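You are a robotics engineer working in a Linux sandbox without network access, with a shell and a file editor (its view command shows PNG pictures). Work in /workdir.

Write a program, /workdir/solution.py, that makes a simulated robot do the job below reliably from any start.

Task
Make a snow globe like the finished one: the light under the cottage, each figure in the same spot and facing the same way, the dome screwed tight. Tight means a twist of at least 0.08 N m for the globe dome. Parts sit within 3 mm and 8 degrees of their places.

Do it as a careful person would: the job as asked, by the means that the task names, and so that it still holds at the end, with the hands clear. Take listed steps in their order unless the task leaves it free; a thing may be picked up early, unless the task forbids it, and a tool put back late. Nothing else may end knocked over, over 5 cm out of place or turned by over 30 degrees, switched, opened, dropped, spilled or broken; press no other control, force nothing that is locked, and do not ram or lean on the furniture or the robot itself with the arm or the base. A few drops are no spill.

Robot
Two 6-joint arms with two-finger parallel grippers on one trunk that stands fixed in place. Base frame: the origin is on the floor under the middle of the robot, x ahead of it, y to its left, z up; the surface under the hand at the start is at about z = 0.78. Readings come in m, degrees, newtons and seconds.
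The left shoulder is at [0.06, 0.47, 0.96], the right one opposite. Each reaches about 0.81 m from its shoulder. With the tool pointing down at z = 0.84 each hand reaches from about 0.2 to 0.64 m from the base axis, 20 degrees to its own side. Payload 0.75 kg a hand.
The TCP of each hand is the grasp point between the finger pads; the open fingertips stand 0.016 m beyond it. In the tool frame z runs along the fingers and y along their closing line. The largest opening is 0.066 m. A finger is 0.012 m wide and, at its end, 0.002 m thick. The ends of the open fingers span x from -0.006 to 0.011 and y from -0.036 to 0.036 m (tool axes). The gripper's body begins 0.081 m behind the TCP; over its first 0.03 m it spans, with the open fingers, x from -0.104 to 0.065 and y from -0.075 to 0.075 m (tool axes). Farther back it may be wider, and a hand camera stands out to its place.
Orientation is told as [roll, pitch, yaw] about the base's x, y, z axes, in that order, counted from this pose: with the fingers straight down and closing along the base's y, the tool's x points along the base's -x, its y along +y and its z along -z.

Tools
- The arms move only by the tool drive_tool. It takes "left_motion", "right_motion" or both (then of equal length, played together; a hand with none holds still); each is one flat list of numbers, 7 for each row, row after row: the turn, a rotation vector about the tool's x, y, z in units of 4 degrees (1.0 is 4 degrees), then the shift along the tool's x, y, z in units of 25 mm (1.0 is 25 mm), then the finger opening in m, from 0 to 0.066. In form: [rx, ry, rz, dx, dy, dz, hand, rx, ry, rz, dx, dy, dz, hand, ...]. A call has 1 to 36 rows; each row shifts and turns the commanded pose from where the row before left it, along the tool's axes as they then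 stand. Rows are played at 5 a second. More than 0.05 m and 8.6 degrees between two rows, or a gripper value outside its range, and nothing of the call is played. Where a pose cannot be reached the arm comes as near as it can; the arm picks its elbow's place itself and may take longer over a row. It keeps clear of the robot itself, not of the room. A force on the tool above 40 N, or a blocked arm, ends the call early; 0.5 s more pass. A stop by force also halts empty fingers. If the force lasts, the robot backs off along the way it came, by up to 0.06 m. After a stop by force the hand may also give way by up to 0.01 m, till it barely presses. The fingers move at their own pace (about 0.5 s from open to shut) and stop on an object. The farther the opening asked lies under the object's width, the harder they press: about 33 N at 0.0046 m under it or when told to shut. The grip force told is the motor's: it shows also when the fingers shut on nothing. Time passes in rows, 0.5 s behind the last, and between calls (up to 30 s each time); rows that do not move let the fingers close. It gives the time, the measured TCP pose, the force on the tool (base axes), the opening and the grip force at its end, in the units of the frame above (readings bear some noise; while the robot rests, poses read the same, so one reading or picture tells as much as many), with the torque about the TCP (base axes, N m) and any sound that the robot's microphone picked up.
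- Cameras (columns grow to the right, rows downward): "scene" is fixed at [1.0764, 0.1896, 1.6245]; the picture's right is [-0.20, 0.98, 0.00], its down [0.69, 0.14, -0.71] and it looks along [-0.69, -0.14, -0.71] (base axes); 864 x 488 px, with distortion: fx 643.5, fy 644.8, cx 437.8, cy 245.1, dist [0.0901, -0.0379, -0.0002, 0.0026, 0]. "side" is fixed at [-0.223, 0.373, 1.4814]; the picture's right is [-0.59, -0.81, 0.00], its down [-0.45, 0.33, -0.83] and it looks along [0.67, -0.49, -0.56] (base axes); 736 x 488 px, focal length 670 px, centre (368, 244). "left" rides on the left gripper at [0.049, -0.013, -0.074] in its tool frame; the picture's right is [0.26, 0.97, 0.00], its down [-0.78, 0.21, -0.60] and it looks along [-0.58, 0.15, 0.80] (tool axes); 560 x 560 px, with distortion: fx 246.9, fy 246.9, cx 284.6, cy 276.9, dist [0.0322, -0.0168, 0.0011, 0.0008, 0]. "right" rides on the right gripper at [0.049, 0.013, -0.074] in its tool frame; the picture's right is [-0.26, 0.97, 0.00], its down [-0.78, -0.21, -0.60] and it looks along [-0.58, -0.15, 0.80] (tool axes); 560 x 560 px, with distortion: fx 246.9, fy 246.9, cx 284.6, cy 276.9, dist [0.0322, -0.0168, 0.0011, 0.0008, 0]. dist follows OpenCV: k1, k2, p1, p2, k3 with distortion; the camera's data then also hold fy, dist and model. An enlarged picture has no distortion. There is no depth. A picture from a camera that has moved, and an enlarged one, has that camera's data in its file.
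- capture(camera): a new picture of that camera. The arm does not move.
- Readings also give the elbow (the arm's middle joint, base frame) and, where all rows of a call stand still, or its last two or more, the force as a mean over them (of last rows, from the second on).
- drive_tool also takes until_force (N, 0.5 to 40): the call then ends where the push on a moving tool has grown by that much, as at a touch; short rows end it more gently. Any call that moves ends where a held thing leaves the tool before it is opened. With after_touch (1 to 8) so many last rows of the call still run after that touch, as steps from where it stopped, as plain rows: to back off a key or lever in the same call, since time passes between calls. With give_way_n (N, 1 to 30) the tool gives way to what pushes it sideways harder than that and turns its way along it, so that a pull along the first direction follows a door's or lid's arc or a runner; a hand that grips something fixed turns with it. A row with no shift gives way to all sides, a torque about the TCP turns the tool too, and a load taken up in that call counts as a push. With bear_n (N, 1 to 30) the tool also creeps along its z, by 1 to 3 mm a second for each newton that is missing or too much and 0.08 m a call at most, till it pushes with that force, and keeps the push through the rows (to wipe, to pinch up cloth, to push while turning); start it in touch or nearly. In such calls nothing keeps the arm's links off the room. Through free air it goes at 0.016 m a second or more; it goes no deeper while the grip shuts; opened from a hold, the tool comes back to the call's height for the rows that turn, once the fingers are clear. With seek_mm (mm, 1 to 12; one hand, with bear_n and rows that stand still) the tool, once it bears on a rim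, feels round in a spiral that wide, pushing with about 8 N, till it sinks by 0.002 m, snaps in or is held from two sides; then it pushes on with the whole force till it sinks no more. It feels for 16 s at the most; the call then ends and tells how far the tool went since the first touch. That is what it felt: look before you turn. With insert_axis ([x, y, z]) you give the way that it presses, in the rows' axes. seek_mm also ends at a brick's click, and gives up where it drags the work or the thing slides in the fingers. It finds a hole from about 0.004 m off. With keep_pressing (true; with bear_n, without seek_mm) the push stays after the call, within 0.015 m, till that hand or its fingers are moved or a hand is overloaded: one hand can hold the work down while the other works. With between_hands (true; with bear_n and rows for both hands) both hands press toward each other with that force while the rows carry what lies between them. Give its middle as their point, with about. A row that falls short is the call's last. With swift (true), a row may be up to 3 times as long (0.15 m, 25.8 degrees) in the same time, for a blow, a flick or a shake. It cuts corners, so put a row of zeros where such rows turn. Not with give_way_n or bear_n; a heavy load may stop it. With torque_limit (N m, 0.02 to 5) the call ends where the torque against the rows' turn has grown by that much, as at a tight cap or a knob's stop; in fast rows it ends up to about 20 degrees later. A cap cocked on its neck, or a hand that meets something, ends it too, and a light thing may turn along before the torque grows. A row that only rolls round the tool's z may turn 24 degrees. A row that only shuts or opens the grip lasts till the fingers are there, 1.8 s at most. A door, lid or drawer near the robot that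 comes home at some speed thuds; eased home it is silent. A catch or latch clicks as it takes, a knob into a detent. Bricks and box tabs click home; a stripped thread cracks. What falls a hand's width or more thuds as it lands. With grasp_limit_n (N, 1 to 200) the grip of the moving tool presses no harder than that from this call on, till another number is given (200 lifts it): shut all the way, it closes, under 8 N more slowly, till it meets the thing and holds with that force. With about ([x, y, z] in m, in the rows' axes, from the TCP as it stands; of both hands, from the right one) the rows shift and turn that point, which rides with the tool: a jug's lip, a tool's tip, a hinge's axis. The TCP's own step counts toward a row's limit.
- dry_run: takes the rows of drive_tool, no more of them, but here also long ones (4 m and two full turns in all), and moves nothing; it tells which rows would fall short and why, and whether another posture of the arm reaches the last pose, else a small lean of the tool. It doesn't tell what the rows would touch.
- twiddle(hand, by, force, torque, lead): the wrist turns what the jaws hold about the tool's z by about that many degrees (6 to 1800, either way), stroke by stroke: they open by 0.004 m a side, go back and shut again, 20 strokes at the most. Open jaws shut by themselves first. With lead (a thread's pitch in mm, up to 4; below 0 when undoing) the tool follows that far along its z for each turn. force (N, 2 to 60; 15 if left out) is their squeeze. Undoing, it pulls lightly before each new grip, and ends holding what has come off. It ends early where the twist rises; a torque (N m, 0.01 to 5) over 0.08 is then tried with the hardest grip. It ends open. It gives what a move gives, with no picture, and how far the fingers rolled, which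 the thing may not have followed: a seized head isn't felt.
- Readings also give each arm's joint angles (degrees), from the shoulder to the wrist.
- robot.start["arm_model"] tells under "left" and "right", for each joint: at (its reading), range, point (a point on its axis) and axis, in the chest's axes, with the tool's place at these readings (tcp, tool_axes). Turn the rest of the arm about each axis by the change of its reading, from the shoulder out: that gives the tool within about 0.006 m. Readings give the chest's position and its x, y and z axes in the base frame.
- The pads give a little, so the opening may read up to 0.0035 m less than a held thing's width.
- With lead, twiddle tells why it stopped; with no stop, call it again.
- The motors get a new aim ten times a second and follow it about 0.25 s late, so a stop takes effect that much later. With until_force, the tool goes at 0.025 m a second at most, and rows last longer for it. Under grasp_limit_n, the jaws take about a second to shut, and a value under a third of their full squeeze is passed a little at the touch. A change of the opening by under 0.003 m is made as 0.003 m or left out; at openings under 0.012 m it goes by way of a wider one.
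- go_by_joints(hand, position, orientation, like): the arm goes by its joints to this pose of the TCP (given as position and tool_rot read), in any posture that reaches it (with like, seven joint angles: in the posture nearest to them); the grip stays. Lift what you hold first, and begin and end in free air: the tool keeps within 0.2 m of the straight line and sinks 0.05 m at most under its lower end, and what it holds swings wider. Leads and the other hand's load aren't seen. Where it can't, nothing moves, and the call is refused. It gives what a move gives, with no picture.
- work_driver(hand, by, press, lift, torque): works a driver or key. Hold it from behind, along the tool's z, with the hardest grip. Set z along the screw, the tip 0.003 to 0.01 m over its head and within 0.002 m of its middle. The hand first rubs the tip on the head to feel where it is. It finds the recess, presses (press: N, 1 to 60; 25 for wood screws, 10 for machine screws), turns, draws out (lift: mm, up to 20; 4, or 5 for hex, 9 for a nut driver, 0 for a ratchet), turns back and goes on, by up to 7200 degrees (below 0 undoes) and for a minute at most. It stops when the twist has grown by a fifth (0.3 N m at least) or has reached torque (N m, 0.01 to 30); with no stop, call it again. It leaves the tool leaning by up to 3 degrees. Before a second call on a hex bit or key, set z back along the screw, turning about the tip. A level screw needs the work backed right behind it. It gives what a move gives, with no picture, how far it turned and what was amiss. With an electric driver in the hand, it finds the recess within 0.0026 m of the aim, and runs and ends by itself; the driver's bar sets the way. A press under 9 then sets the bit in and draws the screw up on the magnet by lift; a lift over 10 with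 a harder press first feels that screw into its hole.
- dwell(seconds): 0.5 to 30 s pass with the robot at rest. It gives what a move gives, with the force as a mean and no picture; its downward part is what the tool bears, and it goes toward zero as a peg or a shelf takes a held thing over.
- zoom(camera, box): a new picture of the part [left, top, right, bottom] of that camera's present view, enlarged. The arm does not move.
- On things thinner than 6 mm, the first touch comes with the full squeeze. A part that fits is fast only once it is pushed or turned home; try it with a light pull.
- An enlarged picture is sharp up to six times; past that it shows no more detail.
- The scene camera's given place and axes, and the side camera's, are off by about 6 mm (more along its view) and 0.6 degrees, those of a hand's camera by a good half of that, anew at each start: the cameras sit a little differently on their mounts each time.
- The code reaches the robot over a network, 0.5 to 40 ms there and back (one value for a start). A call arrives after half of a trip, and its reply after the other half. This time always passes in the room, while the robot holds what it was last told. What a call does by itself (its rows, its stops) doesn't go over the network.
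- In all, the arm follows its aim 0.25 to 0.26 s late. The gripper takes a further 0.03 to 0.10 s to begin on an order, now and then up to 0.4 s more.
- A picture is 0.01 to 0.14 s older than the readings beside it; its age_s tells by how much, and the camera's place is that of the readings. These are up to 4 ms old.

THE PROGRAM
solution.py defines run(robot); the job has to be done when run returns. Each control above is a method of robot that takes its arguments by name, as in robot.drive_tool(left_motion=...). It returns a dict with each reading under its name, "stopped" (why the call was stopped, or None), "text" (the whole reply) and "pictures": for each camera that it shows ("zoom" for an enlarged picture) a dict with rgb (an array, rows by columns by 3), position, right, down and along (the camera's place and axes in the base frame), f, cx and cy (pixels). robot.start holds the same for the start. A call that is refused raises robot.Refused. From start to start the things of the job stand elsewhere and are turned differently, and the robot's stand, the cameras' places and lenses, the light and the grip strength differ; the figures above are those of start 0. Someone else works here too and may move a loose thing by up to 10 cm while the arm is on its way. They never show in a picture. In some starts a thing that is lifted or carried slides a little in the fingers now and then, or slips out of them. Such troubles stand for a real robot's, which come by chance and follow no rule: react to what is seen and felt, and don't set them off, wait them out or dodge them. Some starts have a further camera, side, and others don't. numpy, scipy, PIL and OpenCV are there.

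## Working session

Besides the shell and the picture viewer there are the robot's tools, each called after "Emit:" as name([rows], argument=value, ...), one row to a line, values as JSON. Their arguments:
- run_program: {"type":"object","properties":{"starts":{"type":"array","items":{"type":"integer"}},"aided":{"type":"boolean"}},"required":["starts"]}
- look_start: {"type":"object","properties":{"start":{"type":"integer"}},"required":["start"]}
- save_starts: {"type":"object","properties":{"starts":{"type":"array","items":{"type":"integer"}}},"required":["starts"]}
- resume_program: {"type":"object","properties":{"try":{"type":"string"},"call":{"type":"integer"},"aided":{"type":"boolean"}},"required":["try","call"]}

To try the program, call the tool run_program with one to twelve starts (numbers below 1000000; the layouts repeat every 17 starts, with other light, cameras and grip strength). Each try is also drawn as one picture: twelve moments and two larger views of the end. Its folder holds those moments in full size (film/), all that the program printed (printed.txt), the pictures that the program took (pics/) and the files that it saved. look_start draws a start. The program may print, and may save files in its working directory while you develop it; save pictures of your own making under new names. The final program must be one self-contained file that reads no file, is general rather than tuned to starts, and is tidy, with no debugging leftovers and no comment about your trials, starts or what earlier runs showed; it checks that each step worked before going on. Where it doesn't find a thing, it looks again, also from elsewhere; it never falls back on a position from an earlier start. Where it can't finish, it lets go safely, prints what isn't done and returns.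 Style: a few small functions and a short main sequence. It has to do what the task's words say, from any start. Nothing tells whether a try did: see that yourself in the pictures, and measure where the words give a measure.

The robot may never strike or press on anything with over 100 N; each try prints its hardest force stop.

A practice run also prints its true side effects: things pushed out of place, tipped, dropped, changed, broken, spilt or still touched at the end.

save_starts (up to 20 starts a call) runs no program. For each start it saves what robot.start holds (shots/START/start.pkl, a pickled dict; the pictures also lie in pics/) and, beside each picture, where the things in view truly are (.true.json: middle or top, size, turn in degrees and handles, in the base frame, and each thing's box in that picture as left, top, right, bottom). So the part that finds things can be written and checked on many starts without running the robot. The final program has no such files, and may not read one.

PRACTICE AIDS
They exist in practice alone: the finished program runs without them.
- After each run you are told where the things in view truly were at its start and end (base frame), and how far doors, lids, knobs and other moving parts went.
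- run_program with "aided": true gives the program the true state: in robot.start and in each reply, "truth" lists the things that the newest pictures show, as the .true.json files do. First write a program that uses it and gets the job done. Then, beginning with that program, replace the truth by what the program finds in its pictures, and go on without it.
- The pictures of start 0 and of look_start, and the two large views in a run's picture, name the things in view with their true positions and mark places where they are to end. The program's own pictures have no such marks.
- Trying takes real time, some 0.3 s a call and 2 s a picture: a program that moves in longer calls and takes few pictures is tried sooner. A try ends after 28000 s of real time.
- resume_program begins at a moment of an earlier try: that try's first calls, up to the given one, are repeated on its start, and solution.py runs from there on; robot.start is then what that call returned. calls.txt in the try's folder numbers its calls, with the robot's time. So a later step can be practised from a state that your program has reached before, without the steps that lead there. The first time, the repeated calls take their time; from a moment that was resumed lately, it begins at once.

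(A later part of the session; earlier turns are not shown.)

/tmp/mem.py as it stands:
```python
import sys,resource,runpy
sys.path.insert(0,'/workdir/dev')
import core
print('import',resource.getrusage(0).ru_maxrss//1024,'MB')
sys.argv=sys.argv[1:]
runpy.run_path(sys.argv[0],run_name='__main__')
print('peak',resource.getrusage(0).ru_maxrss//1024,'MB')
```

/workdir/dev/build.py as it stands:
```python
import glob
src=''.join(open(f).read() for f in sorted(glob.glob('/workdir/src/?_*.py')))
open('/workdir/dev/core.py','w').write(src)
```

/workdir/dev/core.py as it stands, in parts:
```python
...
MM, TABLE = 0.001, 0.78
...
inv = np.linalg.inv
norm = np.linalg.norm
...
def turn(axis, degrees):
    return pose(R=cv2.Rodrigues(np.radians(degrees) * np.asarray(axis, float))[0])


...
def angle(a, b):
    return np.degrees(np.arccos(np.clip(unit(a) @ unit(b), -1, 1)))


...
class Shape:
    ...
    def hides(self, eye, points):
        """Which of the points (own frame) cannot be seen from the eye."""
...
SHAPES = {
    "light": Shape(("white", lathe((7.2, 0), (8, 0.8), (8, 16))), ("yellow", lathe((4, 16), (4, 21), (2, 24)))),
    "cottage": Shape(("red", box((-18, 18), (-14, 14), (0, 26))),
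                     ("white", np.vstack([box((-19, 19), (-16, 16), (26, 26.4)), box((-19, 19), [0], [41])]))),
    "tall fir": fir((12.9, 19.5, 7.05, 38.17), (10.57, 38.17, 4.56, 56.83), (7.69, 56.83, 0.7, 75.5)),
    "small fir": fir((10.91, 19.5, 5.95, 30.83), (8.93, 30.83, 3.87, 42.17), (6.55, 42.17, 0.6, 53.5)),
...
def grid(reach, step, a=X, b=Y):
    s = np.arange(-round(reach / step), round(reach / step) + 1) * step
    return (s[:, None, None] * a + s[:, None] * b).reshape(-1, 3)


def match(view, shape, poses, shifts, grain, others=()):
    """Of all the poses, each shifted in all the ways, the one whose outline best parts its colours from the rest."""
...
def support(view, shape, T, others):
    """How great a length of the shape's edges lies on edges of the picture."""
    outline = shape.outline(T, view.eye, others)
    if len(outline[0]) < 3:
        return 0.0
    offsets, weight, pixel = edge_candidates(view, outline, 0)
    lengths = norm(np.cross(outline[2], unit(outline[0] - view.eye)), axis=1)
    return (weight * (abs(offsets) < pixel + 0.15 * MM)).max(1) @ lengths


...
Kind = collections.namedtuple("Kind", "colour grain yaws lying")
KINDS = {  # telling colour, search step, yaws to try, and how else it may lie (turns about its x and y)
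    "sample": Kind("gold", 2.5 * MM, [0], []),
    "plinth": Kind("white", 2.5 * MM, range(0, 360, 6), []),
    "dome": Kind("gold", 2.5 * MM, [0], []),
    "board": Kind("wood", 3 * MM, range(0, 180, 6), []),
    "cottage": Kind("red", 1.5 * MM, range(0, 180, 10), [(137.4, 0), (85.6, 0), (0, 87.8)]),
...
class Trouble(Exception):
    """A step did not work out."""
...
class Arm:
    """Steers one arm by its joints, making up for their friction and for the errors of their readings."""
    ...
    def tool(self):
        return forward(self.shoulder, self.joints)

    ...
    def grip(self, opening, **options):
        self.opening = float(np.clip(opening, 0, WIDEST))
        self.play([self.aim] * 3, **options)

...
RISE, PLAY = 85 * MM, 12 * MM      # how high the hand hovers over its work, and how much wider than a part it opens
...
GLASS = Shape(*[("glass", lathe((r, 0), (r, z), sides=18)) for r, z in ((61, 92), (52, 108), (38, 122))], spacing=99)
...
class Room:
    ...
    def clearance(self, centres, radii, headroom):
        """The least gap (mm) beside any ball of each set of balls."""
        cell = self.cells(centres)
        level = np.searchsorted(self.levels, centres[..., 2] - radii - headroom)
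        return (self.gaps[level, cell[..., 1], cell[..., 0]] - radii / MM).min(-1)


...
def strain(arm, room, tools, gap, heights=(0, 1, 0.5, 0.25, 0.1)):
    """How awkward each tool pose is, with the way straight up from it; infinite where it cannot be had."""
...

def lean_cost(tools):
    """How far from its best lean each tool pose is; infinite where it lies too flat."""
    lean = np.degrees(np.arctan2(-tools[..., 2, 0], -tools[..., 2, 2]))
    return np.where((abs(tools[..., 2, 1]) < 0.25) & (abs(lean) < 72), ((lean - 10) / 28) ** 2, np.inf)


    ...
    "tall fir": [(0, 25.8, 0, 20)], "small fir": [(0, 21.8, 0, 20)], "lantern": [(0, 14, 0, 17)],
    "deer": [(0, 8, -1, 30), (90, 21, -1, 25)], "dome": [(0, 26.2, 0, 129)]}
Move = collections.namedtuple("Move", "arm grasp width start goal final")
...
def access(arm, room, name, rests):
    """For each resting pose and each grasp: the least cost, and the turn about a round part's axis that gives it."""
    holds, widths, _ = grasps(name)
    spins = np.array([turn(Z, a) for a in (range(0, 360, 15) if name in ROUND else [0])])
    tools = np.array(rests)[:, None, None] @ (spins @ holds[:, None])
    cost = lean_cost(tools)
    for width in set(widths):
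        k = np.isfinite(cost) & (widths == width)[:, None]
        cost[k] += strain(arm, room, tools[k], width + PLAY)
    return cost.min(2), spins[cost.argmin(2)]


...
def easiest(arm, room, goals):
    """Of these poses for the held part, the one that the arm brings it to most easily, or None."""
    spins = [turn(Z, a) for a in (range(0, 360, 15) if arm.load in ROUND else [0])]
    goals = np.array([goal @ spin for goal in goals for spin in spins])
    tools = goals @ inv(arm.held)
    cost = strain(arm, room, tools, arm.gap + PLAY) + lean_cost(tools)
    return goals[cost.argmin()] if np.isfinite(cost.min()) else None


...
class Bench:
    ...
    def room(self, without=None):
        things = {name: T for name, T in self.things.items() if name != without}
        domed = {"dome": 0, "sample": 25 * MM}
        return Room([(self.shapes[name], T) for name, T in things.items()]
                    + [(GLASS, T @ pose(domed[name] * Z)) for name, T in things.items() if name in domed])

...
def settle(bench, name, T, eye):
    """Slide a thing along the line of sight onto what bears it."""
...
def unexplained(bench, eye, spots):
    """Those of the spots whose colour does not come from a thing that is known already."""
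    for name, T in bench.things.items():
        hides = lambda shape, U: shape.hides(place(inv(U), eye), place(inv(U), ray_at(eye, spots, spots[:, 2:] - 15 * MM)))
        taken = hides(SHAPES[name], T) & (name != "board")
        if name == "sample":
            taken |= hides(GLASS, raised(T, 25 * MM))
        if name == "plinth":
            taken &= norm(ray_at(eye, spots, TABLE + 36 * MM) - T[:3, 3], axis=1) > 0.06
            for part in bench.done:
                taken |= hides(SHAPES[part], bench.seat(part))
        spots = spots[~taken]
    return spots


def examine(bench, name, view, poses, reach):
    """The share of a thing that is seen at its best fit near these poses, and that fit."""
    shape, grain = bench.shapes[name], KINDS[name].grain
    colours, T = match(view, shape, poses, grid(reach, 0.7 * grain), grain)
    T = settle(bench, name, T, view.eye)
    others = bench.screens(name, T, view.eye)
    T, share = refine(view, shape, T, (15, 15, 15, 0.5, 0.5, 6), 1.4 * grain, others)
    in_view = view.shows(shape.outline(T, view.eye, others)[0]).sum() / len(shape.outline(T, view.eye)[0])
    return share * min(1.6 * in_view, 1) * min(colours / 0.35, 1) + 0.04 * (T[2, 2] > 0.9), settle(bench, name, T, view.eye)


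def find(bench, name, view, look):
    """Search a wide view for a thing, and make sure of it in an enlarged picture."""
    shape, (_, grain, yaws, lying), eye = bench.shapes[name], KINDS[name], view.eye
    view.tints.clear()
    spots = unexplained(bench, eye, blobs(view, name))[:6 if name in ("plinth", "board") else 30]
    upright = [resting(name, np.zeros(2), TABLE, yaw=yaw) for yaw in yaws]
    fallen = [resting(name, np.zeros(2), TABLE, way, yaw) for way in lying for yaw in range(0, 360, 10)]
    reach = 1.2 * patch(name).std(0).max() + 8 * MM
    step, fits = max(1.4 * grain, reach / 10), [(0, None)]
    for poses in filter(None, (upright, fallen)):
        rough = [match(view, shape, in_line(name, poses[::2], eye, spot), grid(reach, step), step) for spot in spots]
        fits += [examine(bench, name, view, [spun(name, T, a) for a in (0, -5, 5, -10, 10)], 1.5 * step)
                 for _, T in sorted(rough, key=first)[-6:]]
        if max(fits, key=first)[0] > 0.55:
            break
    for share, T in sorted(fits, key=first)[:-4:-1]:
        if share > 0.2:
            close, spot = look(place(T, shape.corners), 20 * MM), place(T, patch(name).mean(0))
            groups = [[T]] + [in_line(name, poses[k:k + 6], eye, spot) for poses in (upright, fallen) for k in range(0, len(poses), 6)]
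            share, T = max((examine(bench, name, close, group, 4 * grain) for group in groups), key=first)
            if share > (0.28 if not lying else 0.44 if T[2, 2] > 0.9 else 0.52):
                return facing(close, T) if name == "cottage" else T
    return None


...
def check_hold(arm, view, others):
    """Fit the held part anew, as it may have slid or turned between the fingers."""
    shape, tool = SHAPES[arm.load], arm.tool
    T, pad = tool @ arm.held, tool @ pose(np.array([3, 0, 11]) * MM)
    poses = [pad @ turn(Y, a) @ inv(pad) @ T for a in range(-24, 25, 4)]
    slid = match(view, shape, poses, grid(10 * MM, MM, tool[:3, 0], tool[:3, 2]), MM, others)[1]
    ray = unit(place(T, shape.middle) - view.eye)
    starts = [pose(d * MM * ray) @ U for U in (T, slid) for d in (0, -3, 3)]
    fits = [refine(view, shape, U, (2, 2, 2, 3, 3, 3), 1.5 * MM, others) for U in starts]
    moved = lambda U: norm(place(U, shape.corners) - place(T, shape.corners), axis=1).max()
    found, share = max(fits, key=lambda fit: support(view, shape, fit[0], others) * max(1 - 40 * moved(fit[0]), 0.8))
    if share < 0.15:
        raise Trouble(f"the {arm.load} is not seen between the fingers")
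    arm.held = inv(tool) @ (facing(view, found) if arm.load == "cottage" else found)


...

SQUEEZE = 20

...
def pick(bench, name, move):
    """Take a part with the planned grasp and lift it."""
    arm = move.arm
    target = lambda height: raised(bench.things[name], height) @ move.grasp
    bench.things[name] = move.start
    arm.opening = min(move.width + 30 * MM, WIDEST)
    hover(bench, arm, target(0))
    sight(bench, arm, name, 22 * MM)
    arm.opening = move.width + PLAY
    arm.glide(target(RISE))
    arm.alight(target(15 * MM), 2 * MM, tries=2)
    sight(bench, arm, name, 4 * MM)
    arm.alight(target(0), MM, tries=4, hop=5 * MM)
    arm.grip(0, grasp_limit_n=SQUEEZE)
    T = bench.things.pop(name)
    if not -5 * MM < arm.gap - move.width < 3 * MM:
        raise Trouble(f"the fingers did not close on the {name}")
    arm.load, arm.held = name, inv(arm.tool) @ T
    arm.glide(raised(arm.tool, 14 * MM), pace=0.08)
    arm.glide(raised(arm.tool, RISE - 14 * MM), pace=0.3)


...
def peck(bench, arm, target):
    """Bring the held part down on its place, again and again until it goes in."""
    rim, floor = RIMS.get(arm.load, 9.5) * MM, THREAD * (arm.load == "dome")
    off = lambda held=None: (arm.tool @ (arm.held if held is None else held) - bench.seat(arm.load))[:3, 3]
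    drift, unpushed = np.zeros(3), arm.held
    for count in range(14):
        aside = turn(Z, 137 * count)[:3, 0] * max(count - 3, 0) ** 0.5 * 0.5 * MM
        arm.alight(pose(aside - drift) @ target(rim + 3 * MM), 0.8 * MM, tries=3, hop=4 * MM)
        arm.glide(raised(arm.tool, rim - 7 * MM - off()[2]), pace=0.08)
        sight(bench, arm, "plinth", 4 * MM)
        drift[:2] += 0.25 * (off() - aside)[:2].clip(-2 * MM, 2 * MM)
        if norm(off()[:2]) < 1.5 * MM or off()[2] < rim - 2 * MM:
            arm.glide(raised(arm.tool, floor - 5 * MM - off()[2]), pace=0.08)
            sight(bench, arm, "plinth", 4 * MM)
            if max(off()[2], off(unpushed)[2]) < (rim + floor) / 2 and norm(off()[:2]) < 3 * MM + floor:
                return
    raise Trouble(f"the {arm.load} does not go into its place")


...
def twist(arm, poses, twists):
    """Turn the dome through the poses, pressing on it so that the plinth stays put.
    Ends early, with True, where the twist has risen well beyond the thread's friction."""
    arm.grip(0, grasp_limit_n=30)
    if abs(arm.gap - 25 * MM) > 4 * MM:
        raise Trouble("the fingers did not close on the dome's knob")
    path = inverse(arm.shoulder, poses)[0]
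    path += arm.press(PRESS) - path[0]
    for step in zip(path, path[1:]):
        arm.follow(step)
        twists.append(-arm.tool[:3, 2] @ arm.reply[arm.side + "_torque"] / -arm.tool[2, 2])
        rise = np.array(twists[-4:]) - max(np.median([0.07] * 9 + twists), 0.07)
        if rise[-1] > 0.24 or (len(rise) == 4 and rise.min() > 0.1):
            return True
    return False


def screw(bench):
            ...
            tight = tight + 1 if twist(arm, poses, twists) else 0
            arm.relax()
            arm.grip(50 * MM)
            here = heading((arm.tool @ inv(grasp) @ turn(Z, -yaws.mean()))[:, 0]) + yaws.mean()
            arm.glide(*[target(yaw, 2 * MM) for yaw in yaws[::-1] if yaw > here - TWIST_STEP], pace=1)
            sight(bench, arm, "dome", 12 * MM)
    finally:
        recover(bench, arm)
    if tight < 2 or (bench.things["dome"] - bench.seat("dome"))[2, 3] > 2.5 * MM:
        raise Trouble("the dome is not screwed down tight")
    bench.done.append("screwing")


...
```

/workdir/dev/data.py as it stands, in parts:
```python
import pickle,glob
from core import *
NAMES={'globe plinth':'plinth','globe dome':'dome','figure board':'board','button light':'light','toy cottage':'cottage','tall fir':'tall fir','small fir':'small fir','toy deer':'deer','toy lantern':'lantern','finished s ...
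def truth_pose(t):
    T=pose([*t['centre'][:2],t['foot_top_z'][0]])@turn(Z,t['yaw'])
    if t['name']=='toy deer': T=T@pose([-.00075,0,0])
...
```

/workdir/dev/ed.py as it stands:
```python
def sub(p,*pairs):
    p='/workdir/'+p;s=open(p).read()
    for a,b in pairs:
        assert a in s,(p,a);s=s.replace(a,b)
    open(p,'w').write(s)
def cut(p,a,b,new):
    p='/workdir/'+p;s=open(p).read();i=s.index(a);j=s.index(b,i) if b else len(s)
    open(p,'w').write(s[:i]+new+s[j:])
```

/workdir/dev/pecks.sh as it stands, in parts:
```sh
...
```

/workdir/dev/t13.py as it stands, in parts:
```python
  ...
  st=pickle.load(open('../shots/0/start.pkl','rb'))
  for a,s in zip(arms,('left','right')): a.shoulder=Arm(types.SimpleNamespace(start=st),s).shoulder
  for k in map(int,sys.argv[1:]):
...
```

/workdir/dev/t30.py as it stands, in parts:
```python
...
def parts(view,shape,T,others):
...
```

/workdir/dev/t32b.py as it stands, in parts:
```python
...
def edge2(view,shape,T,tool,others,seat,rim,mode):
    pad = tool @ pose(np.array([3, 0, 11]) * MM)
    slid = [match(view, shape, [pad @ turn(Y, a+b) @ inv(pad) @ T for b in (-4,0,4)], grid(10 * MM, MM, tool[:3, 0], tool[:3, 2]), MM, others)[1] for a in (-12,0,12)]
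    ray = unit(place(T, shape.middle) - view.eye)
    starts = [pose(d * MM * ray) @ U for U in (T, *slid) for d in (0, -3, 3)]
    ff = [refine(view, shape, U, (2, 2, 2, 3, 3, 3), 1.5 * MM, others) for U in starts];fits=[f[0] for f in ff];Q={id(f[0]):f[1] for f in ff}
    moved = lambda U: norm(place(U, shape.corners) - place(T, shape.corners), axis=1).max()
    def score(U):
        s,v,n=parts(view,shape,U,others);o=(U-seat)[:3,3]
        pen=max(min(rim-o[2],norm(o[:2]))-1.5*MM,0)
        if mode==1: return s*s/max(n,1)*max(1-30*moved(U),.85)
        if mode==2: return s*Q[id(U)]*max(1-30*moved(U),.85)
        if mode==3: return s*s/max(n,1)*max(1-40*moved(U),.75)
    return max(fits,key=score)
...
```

View /workdir/dev/m1.png

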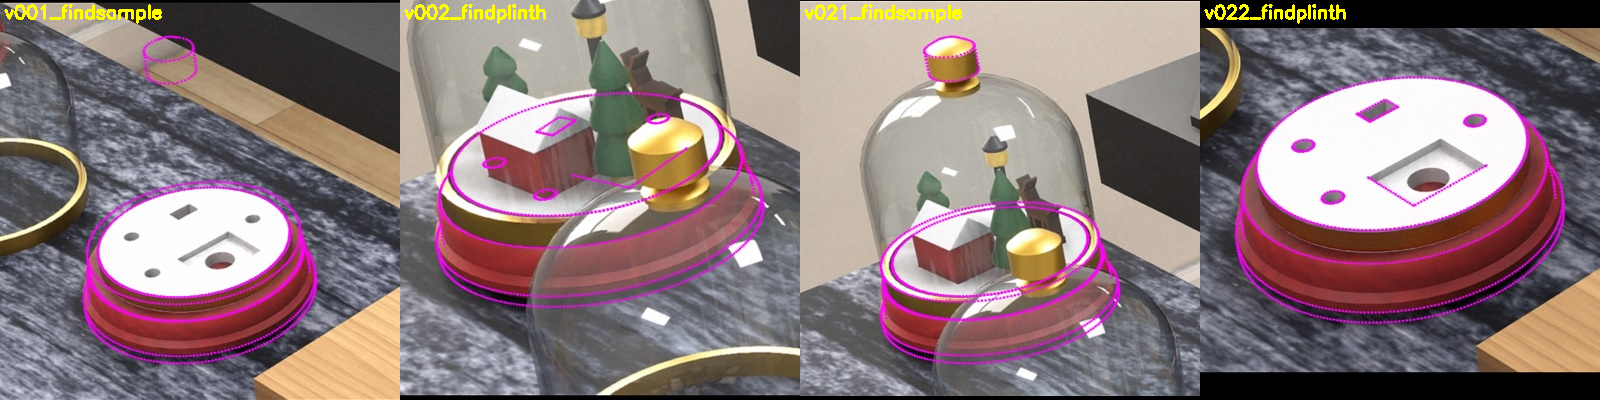

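```bash
cd /workdir/dev && cat > /tmp/e.py <<'EOF'
from ed import *
sub('src/b_view.py',
('"""How great a length of the shape\'s edges lies on edges of the picture."""','"""How well the picture bears out a pose: the length of the edges that are found in it, times their share."""'),
('return (weight * (abs(offsets) < pixel + 0.15 * MM)).max(1) @ lengths','return ((weight * (abs(offsets) < pixel + 0.15 * MM)).max(1) @ lengths) ** 2 / lengths.sum()'),
('''    "sample": Kind("gold", 2.5 * MM, [0], []),
    "plinth": Kind("white", 2.5 * MM, range(0, 360, 6), []),
''','''    "plinth": Kind("white", 2.5 * MM, range(0, 360, 6), []),
    "sample": Kind("gold", 2.5 * MM, [0], []),
'''))
sub('src/f_bench.py',
('''def examine(bench, name, view, poses, reach):''','''def taken(bench, name, T):
    """Whether another thing is known to stand just where this one would."""
    return any(norm((T - U)[:2, 3]) < 0.4 * min(SHAPES[name].radius, SHAPES[other].radius) and abs(T - U)[2, 3] < 20 * MM
               for other, U in bench.things.items())


def examine(bench, name, view, poses, reach):'''),
('''    return share * min(1.6 * in_view, 1) * min(colours / 0.35, 1) + 0.04 * (T[2, 2] > 0.9), settle(bench, name, T, view.eye)''',
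'''    share = share * min(1.6 * in_view, 1) * min(colours / 0.35, 1) + 0.04 * (T[2, 2] > 0.9)
    T = settle(bench, name, T, view.eye)
    return 0 if taken(bench, name, T) else share, T'''),
('if share > (0.28 if not lying else 0.44 if T[2, 2] > 0.9 else 0.52):','if share > (0.28 if name in ("sample", "dome", "board") else 0.44 if T[2, 2] > 0.9 else 0.52):'),
('taken = hides(SHAPES[name], T)','hidden = hides(SHAPES[name], T)'),('taken |= hides(GLASS','hidden |= hides(GLASS'),
('taken &= norm','hidden &= norm'),('taken |= hides(SHAPES[part]','hidden |= hides(SHAPES[part]'),('spots[~taken]','spots[~hidden]'))
sub('src/e_plan.py',
('''def lean_cost(tools):
    """How far from its best lean each tool pose is; infinite where it lies too flat."""
    lean = np.degrees(np.arctan2(-tools[..., 2, 0], -tools[..., 2, 2]))
    return np.where((abs(tools[..., 2, 1]) < 0.25) & (abs(lean) < 72), ((lean - 10) / 28) ** 2, np.inf)
''','''def effort(arm, room, parts, tools, gap):
    """What it costs to work on a part at each pair of poses: by the hand's lean, the arm's strain and the camera's view."""
    lean = np.degrees(np.arctan2(-tools[:, 2, 0], -tools[:, 2, 2]))
    cost = np.where((abs(tools[:, 2, 1]) < 0.25) & (abs(lean) < 72), ((lean - 10) / 28) ** 2, np.inf)
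    k = np.isfinite(cost)
    sightline = np.linspace((parts[k] + tools[k])[:, :3, 3] / 2, (tools[k] @ arm.mount)[:, :3, 3], 12, axis=1)
    cost[k] += strain(arm, room, tools[k], gap) + (3 - room.clearance(sightline, 0, 0)).clip(0) * 2
    return cost
'''),
('''    tools = np.array(rests)[:, None, None] @ (spins @ holds[:, None])
    cost = lean_cost(tools)
    for width in set(widths):
        k = np.isfinite(cost) & (widths == width)[:, None]
        cost[k] += strain(arm, room, tools[k], width + PLAY)
    return cost.min(2), spins[cost.argmin(2)]
''','''    parts = (np.array(rests)[:, None] @ spins).reshape(-1, 4, 4)
    cost = np.array([effort(arm, room, parts, parts @ hold, width + PLAY) for hold, width in zip(holds, widths)])
    cost = cost.reshape(len(holds), len(rests), len(spins))
    return cost.min(2).T, spins[cost.argmin(2).T]
'''),
('''    tools = goals @ inv(arm.held)
    cost = strain(arm, room, tools, arm.gap + PLAY) + lean_cost(tools)
''','''    cost = effort(arm, room, goals, goals @ inv(arm.held), arm.gap + PLAY)
'''),
('"deer": [(0, 8, -1, 30),','"deer": [(0, 8, -1, 23),'))
sub('src/g_skills.py',
('''    poses = [pad @ turn(Y, a) @ inv(pad) @ T for a in range(-24, 25, 4)]
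    slid = match(view, shape, poses, grid(10 * MM, MM, tool[:3, 0], tool[:3, 2]), MM, others)[1]
''','''    turned = np.array([pad @ turn(Y, a) @ inv(pad) @ T for a in range(-16, 17, 4)])
    slid = [match(view, shape, poses, grid(10 * MM, MM, tool[:3, 0], tool[:3, 2]), MM, others)[1] for poses in np.split(turned, 3)]
'''),
('for U in (T, slid) for d','for U in (T, *slid) for d'),
('max(1 - 40 * moved(fit[0]), 0.8))','max(1 - 30 * moved(fit[0]), 0.85))'),
('SQUEEZE = 20','SQUEEZE = 30'),('arm.grip(0, grasp_limit_n=30)','arm.grip(0, grasp_limit_n=SQUEEZE)'),
('[2, 3] > 2.5 * MM:\n        raise Trouble("the dome is not','[2, 3] > 4 * MM:\n        raise Trouble("the dome is not'),
('''    drift, unpushed = np.zeros(3), arm.held
    for count in range(14):
''','''    drift, unpushed, room = np.zeros(3), arm.held, bench.room()
    for count in range(14):
        if np.isinf(strain(arm, room, target(rim)[None], arm.gap, [0])[0]) or angle(arm.held[:3, 2], unpushed[:3, 2]) > 20:
            raise Trouble(f"the {arm.load} has turned too far between the fingers")
'''))
sub('dev/t13.py',("a.shoulder=Arm(types.SimpleNamespace(start=st),s).shoulder","A=Arm(types.SimpleNamespace(start=st),s);a.shoulder=A.shoulder;a.mount=A.mount"))
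EOF
cp core.py core_old.py; PYTHONPATH=. python3 /tmp/e.py && python3 build.py && export OMP_NUM_THREADS=1 && (python3 /tmp/mem.py t13.py 0 1 2 3 4 5 6 7 8 > /tmp/1.txt 2>&1 & python3 t13.py 9 10 11 12 13 14 15 16 > /tmp/2.txt 2>&1; wait); cat /tmp/1.txt /tmp/2.txt
```

```text
import 91 MB
0 3.3 light:R10  cottage:R10  deer:R20  small fir:L30 R20  lantern:R40  tall fir:R40  dome:R20  screw R lean 0 sweep 300
1 3.8 light:R10  cottage:R10  deer:R10  small fir:L20 R10  lantern:R20  tall fir:L40  dome:R10  screw R lean 0 sweep 300
2 3.6 light:L20 R10  cottage:R20  deer:R10  small fir:R10  lantern:R20  tall fir:R-0  dome:R10  screw R lean 0 sweep 300
3 7.5 light:R10  cottage:L10 R40  deer:R10  small fir:R20  lantern:R30  tall fir:L10 R30  dome:R10  screw R lean 0 sweep 300
4 2.6 light:R10  cottage:R40  deer:R10  small fir:R10  lantern:R20  tall fir:R20  dome:R10  screw R lean 0 sweep 300
5 8.6 light:R20  cottage:L-20 R-0  deer:R20 R10  small fir:L40  lantern:L60  tall fir:R20  dome:R20  screw R lean 0 sweep 300
6 4.7 light:R10  cottage:R10  deer:L40  small fir:L20  lantern:L40  tall fir:L30 R10  dome:R10  screw R lean 0 sweep 300
7 7.9 light:L30  cottage:L10 L40  deer:R10  small fir:L10 R50  lantern:R40  tall fir:R50  dome:R10  screw R lean 0 sweep 300
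8 6.5 light:R20  cottage:R40* R20  deer:L40  small fir:R20  lantern:L40  tall fir:L40  dome:R20  screw R lean 12 sweep 84
peak 274 MB
9 8.7 light:L10 R10  cottage:L20 R10  deer:R30  small fir:R10  lantern:R50  tall fir:L30  dome:R20  screw R lean 0 sweep 300
10 2.7 light:L40  cottage:R20  deer:R10  small fir:R10  lantern:R30  tall fir:R30  dome:R10  screw R lean 0 sweep 300
11 3.5 light:L-10  cottage:L20*  deer:L20  small fir:L30 R10  lantern:L20  tall fir:L20  dome:R10  screw R lean 0 sweep 300
12 6.2 light:R10  cottage:R20  deer:L10 R10  small fir:R-20  lantern:R50  tall fir:R30  dome:R20  screw R lean 8 sweep 132
13 4.3 light:R30  cottage:R40  deer:R10  small fir:L20 R10  lantern:R40  tall fir:R-0  dome:R10  screw R lean 0 sweep 300
14 5.5 light:L30  cottage:L10 L30  deer:R10  small fir:R20  lantern:R50  tall fir:R20  dome:R10  screw R lean 0 sweep 300
15 8.3 light:R20  cottage:L-7>44 R56>-30  deer:R10  small fir:R10  lantern:R30  tall fir:R20  dome:R10  screw R lean 0 sweep 300
16 11.7 light:L20  cottage:L-17>34* R-46>40  deer:L30  small fir:L10  lantern:L20  tall fir:L-20  dome:R10  screw R lean 0 sweep 300
```

```bash
cd /workdir/dev && cat > /tmp/e.py <<'EOF'
from ed import *
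sub('src/e_plan.py',('''    cost = np.where((abs(tools[:, 2, 1]) < 0.25) & (abs(lean) < 72), ((lean - 10) / 28) ** 2, np.inf)''',
'''    cost = np.where((abs(tools[:, 2, 1]) < 0.25) & (abs(lean) < 72), ((lean - 10) / 28) ** 2 + ((lean - 10) / 36) ** 4, np.inf)'''))
EOF
PYTHONPATH=. python3 /tmp/e.py && python3 build.py && python3 t13.py 5 7 15 16
```

```text
5 8.5 light:R20  cottage:L-20 R-0  deer:R20 R10  small fir:L40  lantern:L30 R-10  tall fir:R20  dome:R20  screw R lean 0 sweep 300
7 8.7 light:L30  cottage:L10 L40  deer:R10  small fir:L10 R50  lantern:R40  tall fir:R40  dome:R10  screw R lean 0 sweep 300
15 8.0 light:R20  cottage:L-7>44 R56>-30  deer:R10  small fir:R10  lantern:R30  tall fir:R20  dome:R10  screw R lean 0 sweep 300
16 11.7 light:L20  cottage:L-17>34* R-46>40  deer:L30  small fir:L10  lantern:L20  tall fir:L-20  dome:R10  screw R lean 0 sweep 300
```

Emit:
run_program(starts=[211,213,214,215], aided=true)

```text
start 211: the program ran to its end; ended at 845 s after 416 calls; force stops 0; side effects: none; picture: runs/044_start211/film.png
truly, at the start (base frame, m): globe plinth middle [0.367, -0.137, 0.798], turned -1.0 degrees; button light middle [0.441, 0.123, 0.792], turned -54.0 degrees; toy cottage middle [0.468, 0.074, 0.8], turned -61.0 degrees; tall fir middle [0.348, 0.186, 0.818], turned 105.0 degrees; small fir middle [0.31, 0.254, 0.807], turned 114.0 degrees; toy deer middle [0.315, 0.049, 0.81], turned -90.0 degrees; toy lantern middle [0.385, 0.105, 0.819], turned -90.0 degrees; globe dome middle [0.394, -0.308, 0.85], turned -71.0 degrees; figure board middle [0.35, 0.05, 0.788], turned -90.0 degrees; clear wrapper middle [0.587, -0.028, 0.785], its own corners [[0.553, -0.024, 0.78], [0.561, -0.049, 0.78],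 [0.62, -0.025, 0.78], [0.615, -0.011, 0.781]], 72% lying open; paste spatula middle [0.676, -0.106, 0.787], turned -147.0 degrees; fox card middle [0.579, 0.277, 0.781], turned -48.0 degrees; small sorting dish middle [0.625, -0.29, 0.793], turned -90.0 degrees; fine paintbrush middle [0.65, -0.05, 0.783], turned 23.0 degrees; finished snow globe middle [0.326, -0.498, 0.863], turned -82.0 degrees; soft dusting brush middle [0.524, -0.41, 0.785], turned -87.0 degrees
truly, at the end (base frame, m): globe plinth middle [0.372, -0.136, 0.798], turned -3.0 degrees; button light middle [0.372, -0.115, 0.817], turned 12.0 degrees; toy cottage middle [0.372, -0.115, 0.832], turned -3.0 degrees; tall fir middle [0.336, -0.127, 0.844], turned -163.0 degrees; small fir middle [0.407, -0.13, 0.833], turned 4.0 degrees; toy deer middle [0.357, -0.164, 0.83], turned -3.0 degrees; toy lantern middle [0.392, -0.167, 0.839], turned -6.0 degrees; globe dome middle [0.372, -0.136, 0.876], turned -138.0 degrees; finished snow globe middle [0.326, -0.498, 0.863], turned -82.0 degrees; soft dusting brush middle [0.524, -0.41, 0.785], turned -87.0 degrees; flat paintbrush middle [0.559, -0.4, 0.785], turned -82.0 degrees; foam tape roll middle [0.599, 0.459, 0.785], turned -90.0 degrees; greeting card middle [0.58, 0.63, 0.78], turned -84.0 degrees; paper hat cutout middle [0.576, 0.378, 0.781], turned 101.0 degrees; plywood sledge shape middle [0.611, 0.392, 0.783], turned 70.0 degrees; paper poinsettia middle [0.614, 0.395, 0.78], turned 63.0 degrees
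The snow globe is finished.

start 213: the program ran to its end; ended at 970 s after 558 calls; force stops 0; side effects: none; picture: runs/044_start213/film.png
truly, at the start (base frame, m): globe plinth middle [0.454, -0.096, 0.798], turned -86.0 degrees; button light middle [0.486, 0.132, 0.792], turned -5.0 degrees; toy cottage middle [0.492, 0.195, 0.8], turned -84.0 degrees; tall fir middle [0.347, 0.251, 0.818], turned -164.0 degrees; small fir middle [0.321, -0.024, 0.807], turned -10.0 degrees; toy deer middle [0.365, 0.099, 0.81], turned -90.0 degrees; toy lantern middle [0.435, 0.155, 0.819], turned -90.0 degrees; globe dome middle [0.446, -0.275, 0.85], turned -111.0 degrees; figure board middle [0.4, 0.1, 0.788], turned -90.0 degrees; fox card middle [0.629, 0.327, 0.781], turned -48.0 degrees; frosted paper sprig middle [0.654, 0.351, 0.78], turned 45.0 degrees; clear wrapper middle [0.637, 0.022, 0.785], its own corners [[0.603, 0.026, 0.78], [0.611, 0.001, 0.78], [0.67, 0.025, 0.78], [0.665, 0.039, 0.781]], 72% lying open; paper deer cutout middle [0.677, 0.332, 0.781], turned 23.0 degrees; paper hat cutout middle [0.626, 0.428, 0.781], turned 101.0 degrees; finished snow globe middle [0.46, -0.457, 0.863], turned -95.0 degrees; soft dusting brush middle [0.574, -0.36, 0.785], turned -87.0 degrees
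truly, at the end (base frame, m): globe plinth middle [0.457, -0.086, 0.798], turned -89.0 degrees; button light middle [0.479, -0.086, 0.817], turned -44.0 degrees; toy cottage middle [0.479, -0.087, 0.832], turned -89.0 degrees; tall fir middle [0.347, 0.251, 0.818], turned -164.0 degrees; small fir middle [0.466, -0.123, 0.833], turned 22.0 degrees; toy deer middle [0.429, -0.074, 0.83], turned -87.0 degrees; toy lantern middle [0.44, 0.155, 0.819], turned -92.0 degrees; globe dome middle [0.446, -0.275, 0.85], turned -111.0 degrees; finished snow globe middle [0.46, -0.457, 0.863], turned -95.0 degrees; soft dusting brush middle [0.574, -0.36, 0.785], turned -87.0 degrees; paper hat cutout middle [0.626, 0.428, 0.781], turned 101.0 degrees; foam tape roll middle [0.649, 0.509, 0.785], turned -90.0 degrees; greeting card middle [0.63, 0.68, 0.78], turned -84.0 degrees; plywood sledge shape middle [0.661, 0.442, 0.783], turned 70.0 degrees; paper poinsettia middle [0.664, 0.445, 0.78], turned 63.0 degrees
Trying again: the light is not where it was
Trying again: the cottage is not where it was
Trying again: the cottage is not where it was
Trying again: the cottage is not where it was
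Trying again: the deer does not go into its place
Trying again: the lantern is not where it was
Trying again: the lantern is not where it was
Trying again: the lantern is not where it was
Trying again: the lantern is not where it was
Trying again: the lantern is not where it was
Trying again: the lantern is not where it was
Trying again: the lantern is not where it was
Trying again: the lantern is not where it was
Trying again: the lantern is not where it was
Trying again: the lantern is not where it was
Not done: lantern, tall fir, dome, screwing

start 214: the program ran to its end; ended at 541 s after 334 calls; force stops 1, the hardest at 45 N; side effects: none; picture: runs/044_start214/film.png
truly, at the start (base frame, m): globe plinth middle [0.322, -0.198, 0.798], turned 2.0 degrees; button light middle [0.397, 0.151, 0.792], turned 161.0 degrees; toy cottage middle [0.264, 0.118, 0.8], turned -162.0 degrees; tall fir middle [0.467, -0.021, 0.818], turned 5.0 degrees; small fir middle [0.34, -0.09, 0.807], turned 153.0 degrees; toy deer middle [0.326, 0.028, 0.81], turned -83.0 degrees; toy lantern middle [0.388, 0.092, 0.819], turned -83.0 degrees; globe dome middle [0.352, -0.388, 0.85], turned -72.0 degrees; figure board middle [0.36, 0.033, 0.788], turned -83.0 degrees; clear wrapper middle [0.587, -0.078, 0.785], its own corners [[0.553, -0.074, 0.78], [0.561, -0.098, 0.78], [0.62, -0.075, 0.78], [0.615, -0.061, 0.781]], 72% lying open; fox card middle [0.579, 0.227, 0.781], turned -48.0 degrees; frosted paper sprig middle [0.604, 0.251, 0.78], turned 45.0 degrees; paper deer cutout middle [0.627, 0.232, 0.781], turned 23.0 degrees; paper leaf middle [0.636, 0.235, 0.78], turned 85.0 degrees; fine paintbrush middle [0.65, -0.1, 0.783], turned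 23.0 degrees; paper hat cutout middle [0.576, 0.328, 0.781], turned 101.0 degrees
truly, at the end (base frame, m): globe plinth middle [0.322, -0.197, 0.798], turned 2.0 degrees; button light middle [0.322, -0.175, 0.817], turned 176.0 degrees; toy cottage middle [0.322, -0.175, 0.832], turned 2.0 degrees; tall fir middle [0.467, -0.021, 0.818], turned 5.0 degrees; small fir middle [0.34, -0.09, 0.807], turned 153.0 degrees; toy deer middle [0.328, 0.031, 0.81], turned -83.0 degrees; toy lantern middle [0.39, 0.095, 0.819], turned -80.0 degrees; globe dome middle [0.352, -0.388, 0.85], turned -72.0 degrees; finished snow globe middle [0.366, -0.555, 0.863], turned -97.0 degrees; soft dusting brush middle [0.524, -0.46, 0.785], turned -87.0 degrees; flat paintbrush middle [0.559, -0.45, 0.785], turned -82.0 degrees; greeting card middle [0.58, 0.58, 0.78], turned -84.0 degrees; foam tape roll middle [0.599, 0.41, 0.785], turned -90.0 degrees; paper hat cutout middle [0.576, 0.328, 0.781], turned 101.0 degrees; sponge middle [0.67, -0.57, 0.796]; plywood sledge shape middle [0.611, 0.342, 0.783], turned 70.0 degrees
Trying again: the fingers did not close on the deer
Trying again: the fingers did not close on the deer
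Trying again: the fingers did not close on the deer
Trying again: the fingers did not close on the deer
Trying again: the right arm was stopped: stopped in row 10 (right hand): the force on the tool passed its limit at 45 N (the readings are from after the stop); the commanded pose is now the measured one
Trying again: the fingers did not close on the deer
Trying again: the fingers did not close on the deer
Trying again: the fingers did not close on the deer
Trying again: the fingers did not close on the deer
Trying again: the fingers did not close on the deer
Not done: deer, small fir, lantern, tall fir, dome, screwing

start 215: the program ran to its end; ended at 1691 s after 857 calls; force stops 0; side effects: none; picture: runs/044_start215/film.png
truly, at the start (base frame, m): globe plinth middle [0.352, -0.047, 0.798], turned -79.0 degrees; button light middle [0.253, 0.275, 0.792], turned -45.0 degrees; toy cottage middle [0.363, 0.119, 0.816], turned -133.0 degrees; tall fir middle [0.266, 0.146, 0.818], turned 27.0 degrees; small fir middle [0.499, 0.159, 0.807], turned -56.0 degrees; toy deer middle [0.315, 0.149, 0.81], turned -90.0 degrees; toy lantern middle [0.385, 0.205, 0.819], turned -90.0 degrees; globe dome middle [0.379, -0.213, 0.85], turned 11.0 degrees; figure board middle [0.35, 0.15, 0.788], turned -90.0 degrees; fox card middle [0.579, 0.377, 0.781], turned -48.0 degrees; clear wrapper middle [0.587, 0.072, 0.785], its own corners [[0.553, 0.076, 0.78], [0.561, 0.051, 0.78], [0.62, 0.075, 0.78], [0.615, 0.089, 0.781]], 72% lying open; frosted paper sprig middle [0.604, 0.401, 0.78], turned 45.0 degrees; paper deer cutout middle [0.627, 0.382, 0.781], turned 23.0 degrees; paper hat cutout middle [0.576, 0.478, 0.781], turned 101.0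 degrees; finished snow globe middle [0.412, -0.396, 0.863], turned -81.0 degrees; paper baubles cutout middle [0.627, 0.457, 0.782], turned -131.0 degrees
truly, at the end (base frame, m): globe plinth middle [0.347, -0.045, 0.798], turned -61.0 degrees; button light middle [0.366, -0.034, 0.817], turned -164.0 degrees; toy cottage middle [0.367, -0.034, 0.832], turned -61.0 degrees; tall fir middle [0.337, -0.01, 0.844], turned -16.0 degrees; small fir middle [0.372, -0.073, 0.833], turned 166.0 degrees; toy deer middle [0.316, -0.047, 0.83], turned -61.0 degrees; toy lantern middle [0.332, -0.079, 0.839], turned -4.0 degrees; globe dome middle [0.347, -0.045, 0.876], turned 134.0 degrees; finished snow globe middle [0.412, -0.396, 0.863], turned -81.0 degrees; paper hat cutout middle [0.576, 0.478, 0.781], turned 101.0 degrees; foam tape roll middle [0.599, 0.559, 0.785], turned -90.0 degrees; plywood sledge shape middle [0.611, 0.492, 0.783], turned 70.0 degrees; fox card middle [0.579, 0.377, 0.781], turned -48.0 degrees; paper poinsettia middle [0.614, 0.495, 0.78], turned 63.0 degrees; soft dusting brush middle [0.524, -0.31, 0.785], turned -87.0 degrees; frosted paper sprig middle [0.604, 0.401, 0.78], turned 45.0 degrees
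Trying again: the light has turned too far between the fingers
Trying again: the light is not where it was
Trying again: the light is not seen in its place
Trying again: the cottage does not sit in its place
Trying again: the cottage faces the other way
Trying again: the deer does not sit in its place
Trying again: the fingers did not close on the deer
Trying again: the fingers did not close on the deer
Trying again: the fingers did not close on the deer
Trying again: the fingers did not close on the deer
Trying again: the fingers did not close on the deer
Trying again: the fingers did not close on the deer
Trying again: the small fir has turned too far between the fingers
Trying again: the small fir has turned too far between the fingers
Trying again: the small fir has turned too far between the fingers
Trying again: the small fir does not go into its place
The snow globe is finished.
```

```bash
cd /workdir && dev/pecks.sh
```

```text
#### runs/044_start211

9 light l[30 30]: g14.4[0.2 -0.3 -1.6] (-0.2 0.3 3.8) (1.1 -1.0 -0.6) SEAT 0.60 
102 cottage l[11 10] relay: g36.7[-0.3 0.2 -0.6] 
154 cottage l[30 30]: g37.1[-0.5 -0.1 1.0] (-0.1 0.4 10.3) (0.4 2.0 2.9) (-1.8 0.7 3.3) (-0.2 1.5 3.5) (-0.3 -0.2 -0.1) (-0.6 0.1 0.3) SEAT 0.70 
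261 deer r[10 10]: g7.6[-1.0 0.1 -0.3] (1.3 0.2 9.7) (0.9 0.0 1.8) SEAT 0.70 
340 small l[10 10] relay: g20.9[-0.9 0.4 1.0] 
400 small r[40 40]: g20.5[-0.4 -0.4 -2.4] (-3.1 -0.6 9.3) (-0.9 -0.1 4.0) (0.5 0 0.6) SEAT 0.77 
500 lantern r[40 40]: g12.6[0.5 0.2 -1.5] (-0.6 0.4 3.0) (-0.1 -0.2 0) SEAT 0.72 
568 tall l[40 40]: g24.5[-0.4 0.3 0.3] (-0.3 0.4 1.6) (0.0 -0.1 0.2) SEAT 0.77 
641 dome r[10 10]: g25.2[0.9 -0.3 0.1] (-0.2 -0.1 7.4) (-0.2 -0.1 7.1) SEAT 0.50 g24.5[0.2 -0.7 -0.3] 
   751 twists 9 6 4 7 9 5 11 8 11 9 8 11 8 10 6 14 11 7 8 10 11 7 12 9 5 False Fz 13.9 dome 0.879 pl -1.0 [0.369, -0.135] g24.8[-0.5 -0.2 -0.4] 
   800 twists 9 9 8 7 9 9 10 12 7 9 10 11 15 13 9 4 6 12 24 23 36 True Fz 13.0 dome 0.876 pl -1.0 [0.371, -0.135] g24.8[-0.5 0.0 -0.7] 
   829 twists 35 True Fz 14.7 dome 0.876 pl -3.0 [0.372, -0.136] 
   837 twists height 1.2 
   845 PRINT The snow globe is finished. 
   845 FINAL lig ok cot ok tal ok sma ok dee ok lan ok dom ok plinth [0.372, -0.136] -3.0 

#### runs/044_start213

9 light l[9 10] relay: 
   49 PRINT Trying again: the light is not where it was 
54 light l[20 20] relay: g14.4[-0.2 0.6 -0.2] 
109 light r[0 1]: g14.3[-0.6 0.4 -0.8] (0 -0.2 0.7) (-0.4 0.4 0.3) SEAT 0.70 
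188 cottage l[30 30] relay: 
   208 PRINT Trying again: the cottage is not where it was 
213 cottage l[30 30] relay: 
   236 PRINT Trying again: the cottage is not where it was 
240 cottage l[30 30] relay: 
   263 PRINT Trying again: the cottage is not where it was 
268 cottage l[30 30] relay: g30.5[0.1 0.3 1.7] 
326 cottage r[10 10]: g36.8[-0.2 -0.7 -0.2] (-0.3 -0.4 9.8) (-0.6 -1.4 3.4) (1.8 -0.5 2.9) (1.5 0.0 3.0) (1.6 0.2 3.0) (-0.4 0.7 -0.3) (-0.4 0.8 -0.4) SEAT 0.85 
416 deer r[30 30]: g7.6[1.7 -0.2 0.6] (-0.2 1.3 8.2) (-0.3 1.3 8.1) (1.0 -1.2 9.8) (-1.2 -0.3 9.6) (-1.2 0.6 9.6) (0.3 1.2 8.3) (-0.4 1.3 8.4) (-1.3 0.2 9.6) (-0.1 1.5 8.8) (0.6 1.1 8.5) (0.0 1.2 8.4) (-2.3 -0.2 9.8) (0.9 0.1 9.7) (0.5 1.1 8.5) (-0.9 1.1 9.5) (-1.5 1.3 10.1) (0.9 -1.7 11.2) (0.5 -1.
   609 PRINT Trying again: the deer does not go into its place (0.0 1.2 8.4) (0.3 1.3 8.5) (0.8 -2.5 9.5) (-0.1 -0.1 9.5) (-1.4 1.3 9.5) (1.8 1.4 10.6) (-3.2 -1.0 10.2) (0.6 1.2 8.4) (-0.6 0.4 8.5) (0.8 0.9 2.9) (-0.1 0.8 0.6) SEAT 0.72 
719 small r[9 10]: g20.4[-0.4 0.0 -0.7] (0.5 -0.2 1.7) (0.5 -0.1 0.3) SEAT 0.72 
783 lantern l[20 20] relay: 
   804 PRINT Trying again: the lantern is not where it was 
808 lantern l[20 20] relay: 
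   821 PRINT Trying again: the lantern is not where it was 
825 lantern l[20 20] relay: 
   847 PRINT Trying again: the lantern is not where it was 
852 lantern l[20 20] relay: 
   864 PRINT Trying again: the lantern is not where it was 
869 lantern l[20 20] relay: 
   881 PRINT Trying again: the lantern is not where it was 
886 lantern l[20 20] relay: 
   898 PRINT Trying again: the lantern is not where it was 
903 lantern l[20 20] relay: 
   915 PRINT Trying again: the lantern is not where it was 
920 lantern l[20 20] relay: 
   932 PRINT Trying again: the lantern is not where it was 
936 lantern l[20 20] relay: 
   948 PRINT Trying again: the lantern is not where it was 
953 lantern l[20 20] relay: 
   966 PRINT Trying again: the lantern is not where it was 
   970 PRINT Not done: lantern, tall, dome, screwing 
   970 FINAL lig ok cot ok tal BAD [-302.9 -112.1 -26.3] yaw -75 tilt 0 sma ok dee ok lan BAD [-263.3 17.2 -20.3] yaw -3 tilt 0 dom BAD [188.8 -14.3 -25.5] yaw -22 tilt 0 plinth [0.457, -0.086] -89.0 

#### runs/044_start214

9 light l[40 40]: g14.4[-1.5 2.5 -0.6] (-2.5 2.5 9.5) (-1.6 2.5 -0.4) (-0.9 2.6 -0.5) SEAT 0.82 
102 cottage r[19 20]: g36.7[0.4 0.6 -0.1] (0.6 0.5 1.8) (0.4 0.5 -1.0) SEAT 0.72 
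184 deer r[10 10]: g25.7[0.1 -0.5 -0.9] 
   207 PRINT Trying again: the fingers did not close on the deer 
214 deer r[10 10]: g25.7[0.5 -0.6 -0.8] 
   240 PRINT Trying again: the fingers did not close on the deer 
246 deer r[10 10]: g26.1[0.7 0 -0.3] 
   281 PRINT Trying again: the fingers did not close on the deer 
287 deer r[10 10]: g26.1[0.6 -0.7 0.4] 
   323 PRINT Trying again: the fingers did not close on the deer 
330 deer r[10 10]: 
   354 !! stopped in row 10 (right hand): the force on the tool passed its limit at 45 N (the readings are from after the stop); the commanded pose is now the measured one 
   358 PRINT Trying again: the right arm was stopped: stopped in row 10 (right hand): the force on the tool passed its limit at 45 N (the readings are from after the stop); the commanded pose is now the 
364 deer r[8 10]: g25.7[0.6 0.4 -0.8] 
   394 PRINT Trying again: the fingers did not close on the deer 
401 deer r[10 10]: g24.2[0.4 -0.5 0.1] 
   426 PRINT Trying again: the fingers did not close on the deer 
432 deer r[10 10]: g25.7[0.0 -0.1 -0.9] 
   462 PRINT Trying again: the fingers did not close on the deer 
468 deer r[10 10]: g25.0[0.1 0.4 -1.6] 
   503 PRINT Trying again: the fingers did not close on the deer 
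509 deer r[10 10]: g26.1[0.4 0.7 -0.4] 
   535 PRINT Trying again: the fingers did not close on the deer 
   541 PRINT Not done: deer, small, lantern, tall, dome, screwing 
   541 FINAL lig ok cot ok tal BAD [187.1 162.8 -26.3] yaw 3 tilt 0 sma BAD [-14.3 98.3 -26.2] yaw 151 tilt 0 dee BAD [27.2 255.7 -20.0] yaw -85 tilt 0 lan BAD [56.1 319.4 -20.3] yaw -82 tilt 0 dom BAD  

#### runs/044_start215

9 light l[20 20]: g14.4[0.1 0.1 0.8] (-0.6 0.5 5.1) (1.8 1.0 2.6) (-4.6 -0.2 4.9) (-4.0 0.2 4.8) (-1.7 -1.9 5.3) (6.8 1.9 3.0) (10.2 4.0 -5.7) 
   120 PRINT Trying again: the light has turned too far between the fingers 
162 light l[10 10]: 
   179 PRINT Trying again: the light is not where it was 
183 light l[11 10]: g14.5[-0.8 0.2 0.4] (-1.5 0.1 10.8) (-0.7 0.3 5.7) (0.3 0.5 4.6) (0.5 3.2 5.8) (-1.2 0.8 7.5) (0.0 1.0 4.4) (0.4 -0.7 5.5) (0.1 0 -0.3) SEAT 0.17 
   292 PRINT Trying again: the light is not seen in its place 
298 light r[10 10]: g14.5[0.4 0.5 -0.6] (-0.8 3.4 6.4) (-0.3 0.9 0.8) (-0.4 1.2 -0.8) SEAT 0.66 
386 cottage l[9 10]: g30.7[0 -0.1 1.7] (-0.3 1.3 11.3) (2.2 -1.8 7.5) (-0.8 0.3 1.9) (-0.9 0.1 1.3) SEAT 0.62 
   461 PRINT Trying again: the cottage does not sit in its place 
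467 cottage r[9 10]: 
   482 PRINT Trying again: the cottage faces the other way 
487 cottage r[1 0]: g37.0[-0.6 0.0 0.1] (-0.2 0.3 -1.1) (-0.2 0.2 -1.0) SEAT 0.74 
559 deer l[20 20]: g7.6[-0.2 0 0.8] (0.1 0.5 8.4) (2.6 1.3 -0.1) SEAT 0.78 
   614 PRINT Trying again: the deer does not sit in its place 
620 deer r[10 10]: g26.4[-0.9 0.0 0.8] 
   640 PRINT Trying again: the fingers did not close on the deer 
646 deer r[10 10]: g26.4[0.2 -0.5 0.1] 
   671 PRINT Trying again: the fingers did not close on the deer 
677 deer r[10 10]: g26.5[-0.2 -0.7 0.3] 
   699 PRINT Trying again: the fingers did not close on the deer 
705 deer r[10 10]: g26.2[-0.6 -0.3 -0.8] 
   733 PRINT Trying again: the fingers did not close on the deer 
739 deer r[10 10]: g26.6[-0.7 -0.3 0.9] 
   761 PRINT Trying again: the fingers did not close on the deer 
766 deer r[10 10]: g25.8[0 1.0 0.5] 
   796 PRINT Trying again: the fingers did not close on the deer 
802 deer r[10 10]: g7.6[-0.3 -0.2 -1.8] (-0.3 2.4 9.2) (4.2 -0.8 9.0) (0.7 -0.2 4.4) (-0.1 0.0 1.5) SEAT 0.70 
892 small l[-20 -20]: g20.6[-0.8 0.1 0.1] 
   937 PRINT Trying again: the small has turned too far between the fingers 
   977 PRINT Trying again: the small has turned too far between the fingers 
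1013 small l[-20 -20]: g20.3[-0.2 0.1 1.2] 
   1056 PRINT Trying again: the small has turned too far between the fingers (-2.3 0.5 9.9) (-1.7 -3.0 9.7) (0 -1.7 9.7) (1.5 -1.5 10.0) (0 -2.3 10.0) (0.3 -0.6 7.3) (-0.3 0.1 -0.2) (1.6 2.7 7.8) (-2.1 1.1 8.4) (-0.9 0.6 7.0) (0.2 -0.3 -0.6) (0.4 -3.1 8.5) (0.4 -0.1 7.3) (-0.2 -0.6 -0.6) (-0.9 -0.8 
   1267 PRINT Trying again: the small does not go into its place (-3.4 -0.9 8.5) (-2.2 -0.7 7.8) (-0.6 -0.7 6.7) (-0.4 -0.7 -1.5) SEAT 0.48 
1347 lantern l[20 19]: g12.5[-0.5 0.3 0.9] (0.4 0.5 4.3) (0.5 0.6 2.1) SEAT 0.73 
1418 tall l[20 20]: g24.4[-0.2 -0.2 1.4] (-0.5 0.7 2.7) (-0.6 1.1 0.2) SEAT 0.70 
1474 dome r[10 10]: g24.8[0.3 0.2 0.6] (0.2 -2.4 8.9) (0.1 -0.2 6.3) SEAT 0.54 g24.6[-1.4 1.1 -2.8] 
   1594 twists 4 3 4 10 9 4 7 7 9 4 8 5 5 11 10 5 4 7 7 4 3 4 9 7 1 False Fz 16.5 dome 0.878 pl -61.0 [0.347, -0.046] g24.5[2.4 -1.6 1.8] 
   1649 twists 9 3 10 5 8 7 7 4 2 9 7 8 2 5 6 6 4 11 17 39 True Fz 20.0 dome 0.876 pl -61.0 [0.347, -0.046] g24.6[1.0 -0.3 1.7] 
   1675 twists 32 True Fz 17.5 dome 0.876 pl -61.0 [0.347, -0.045] 
   1683 twists height 0.8 
   1691 PRINT The snow globe is finished. 
   1691 FINAL lig ok cot ok tal ok sma ok dee ok lan ok dom ok plinth [0.347, -0.045] -61.0 
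```

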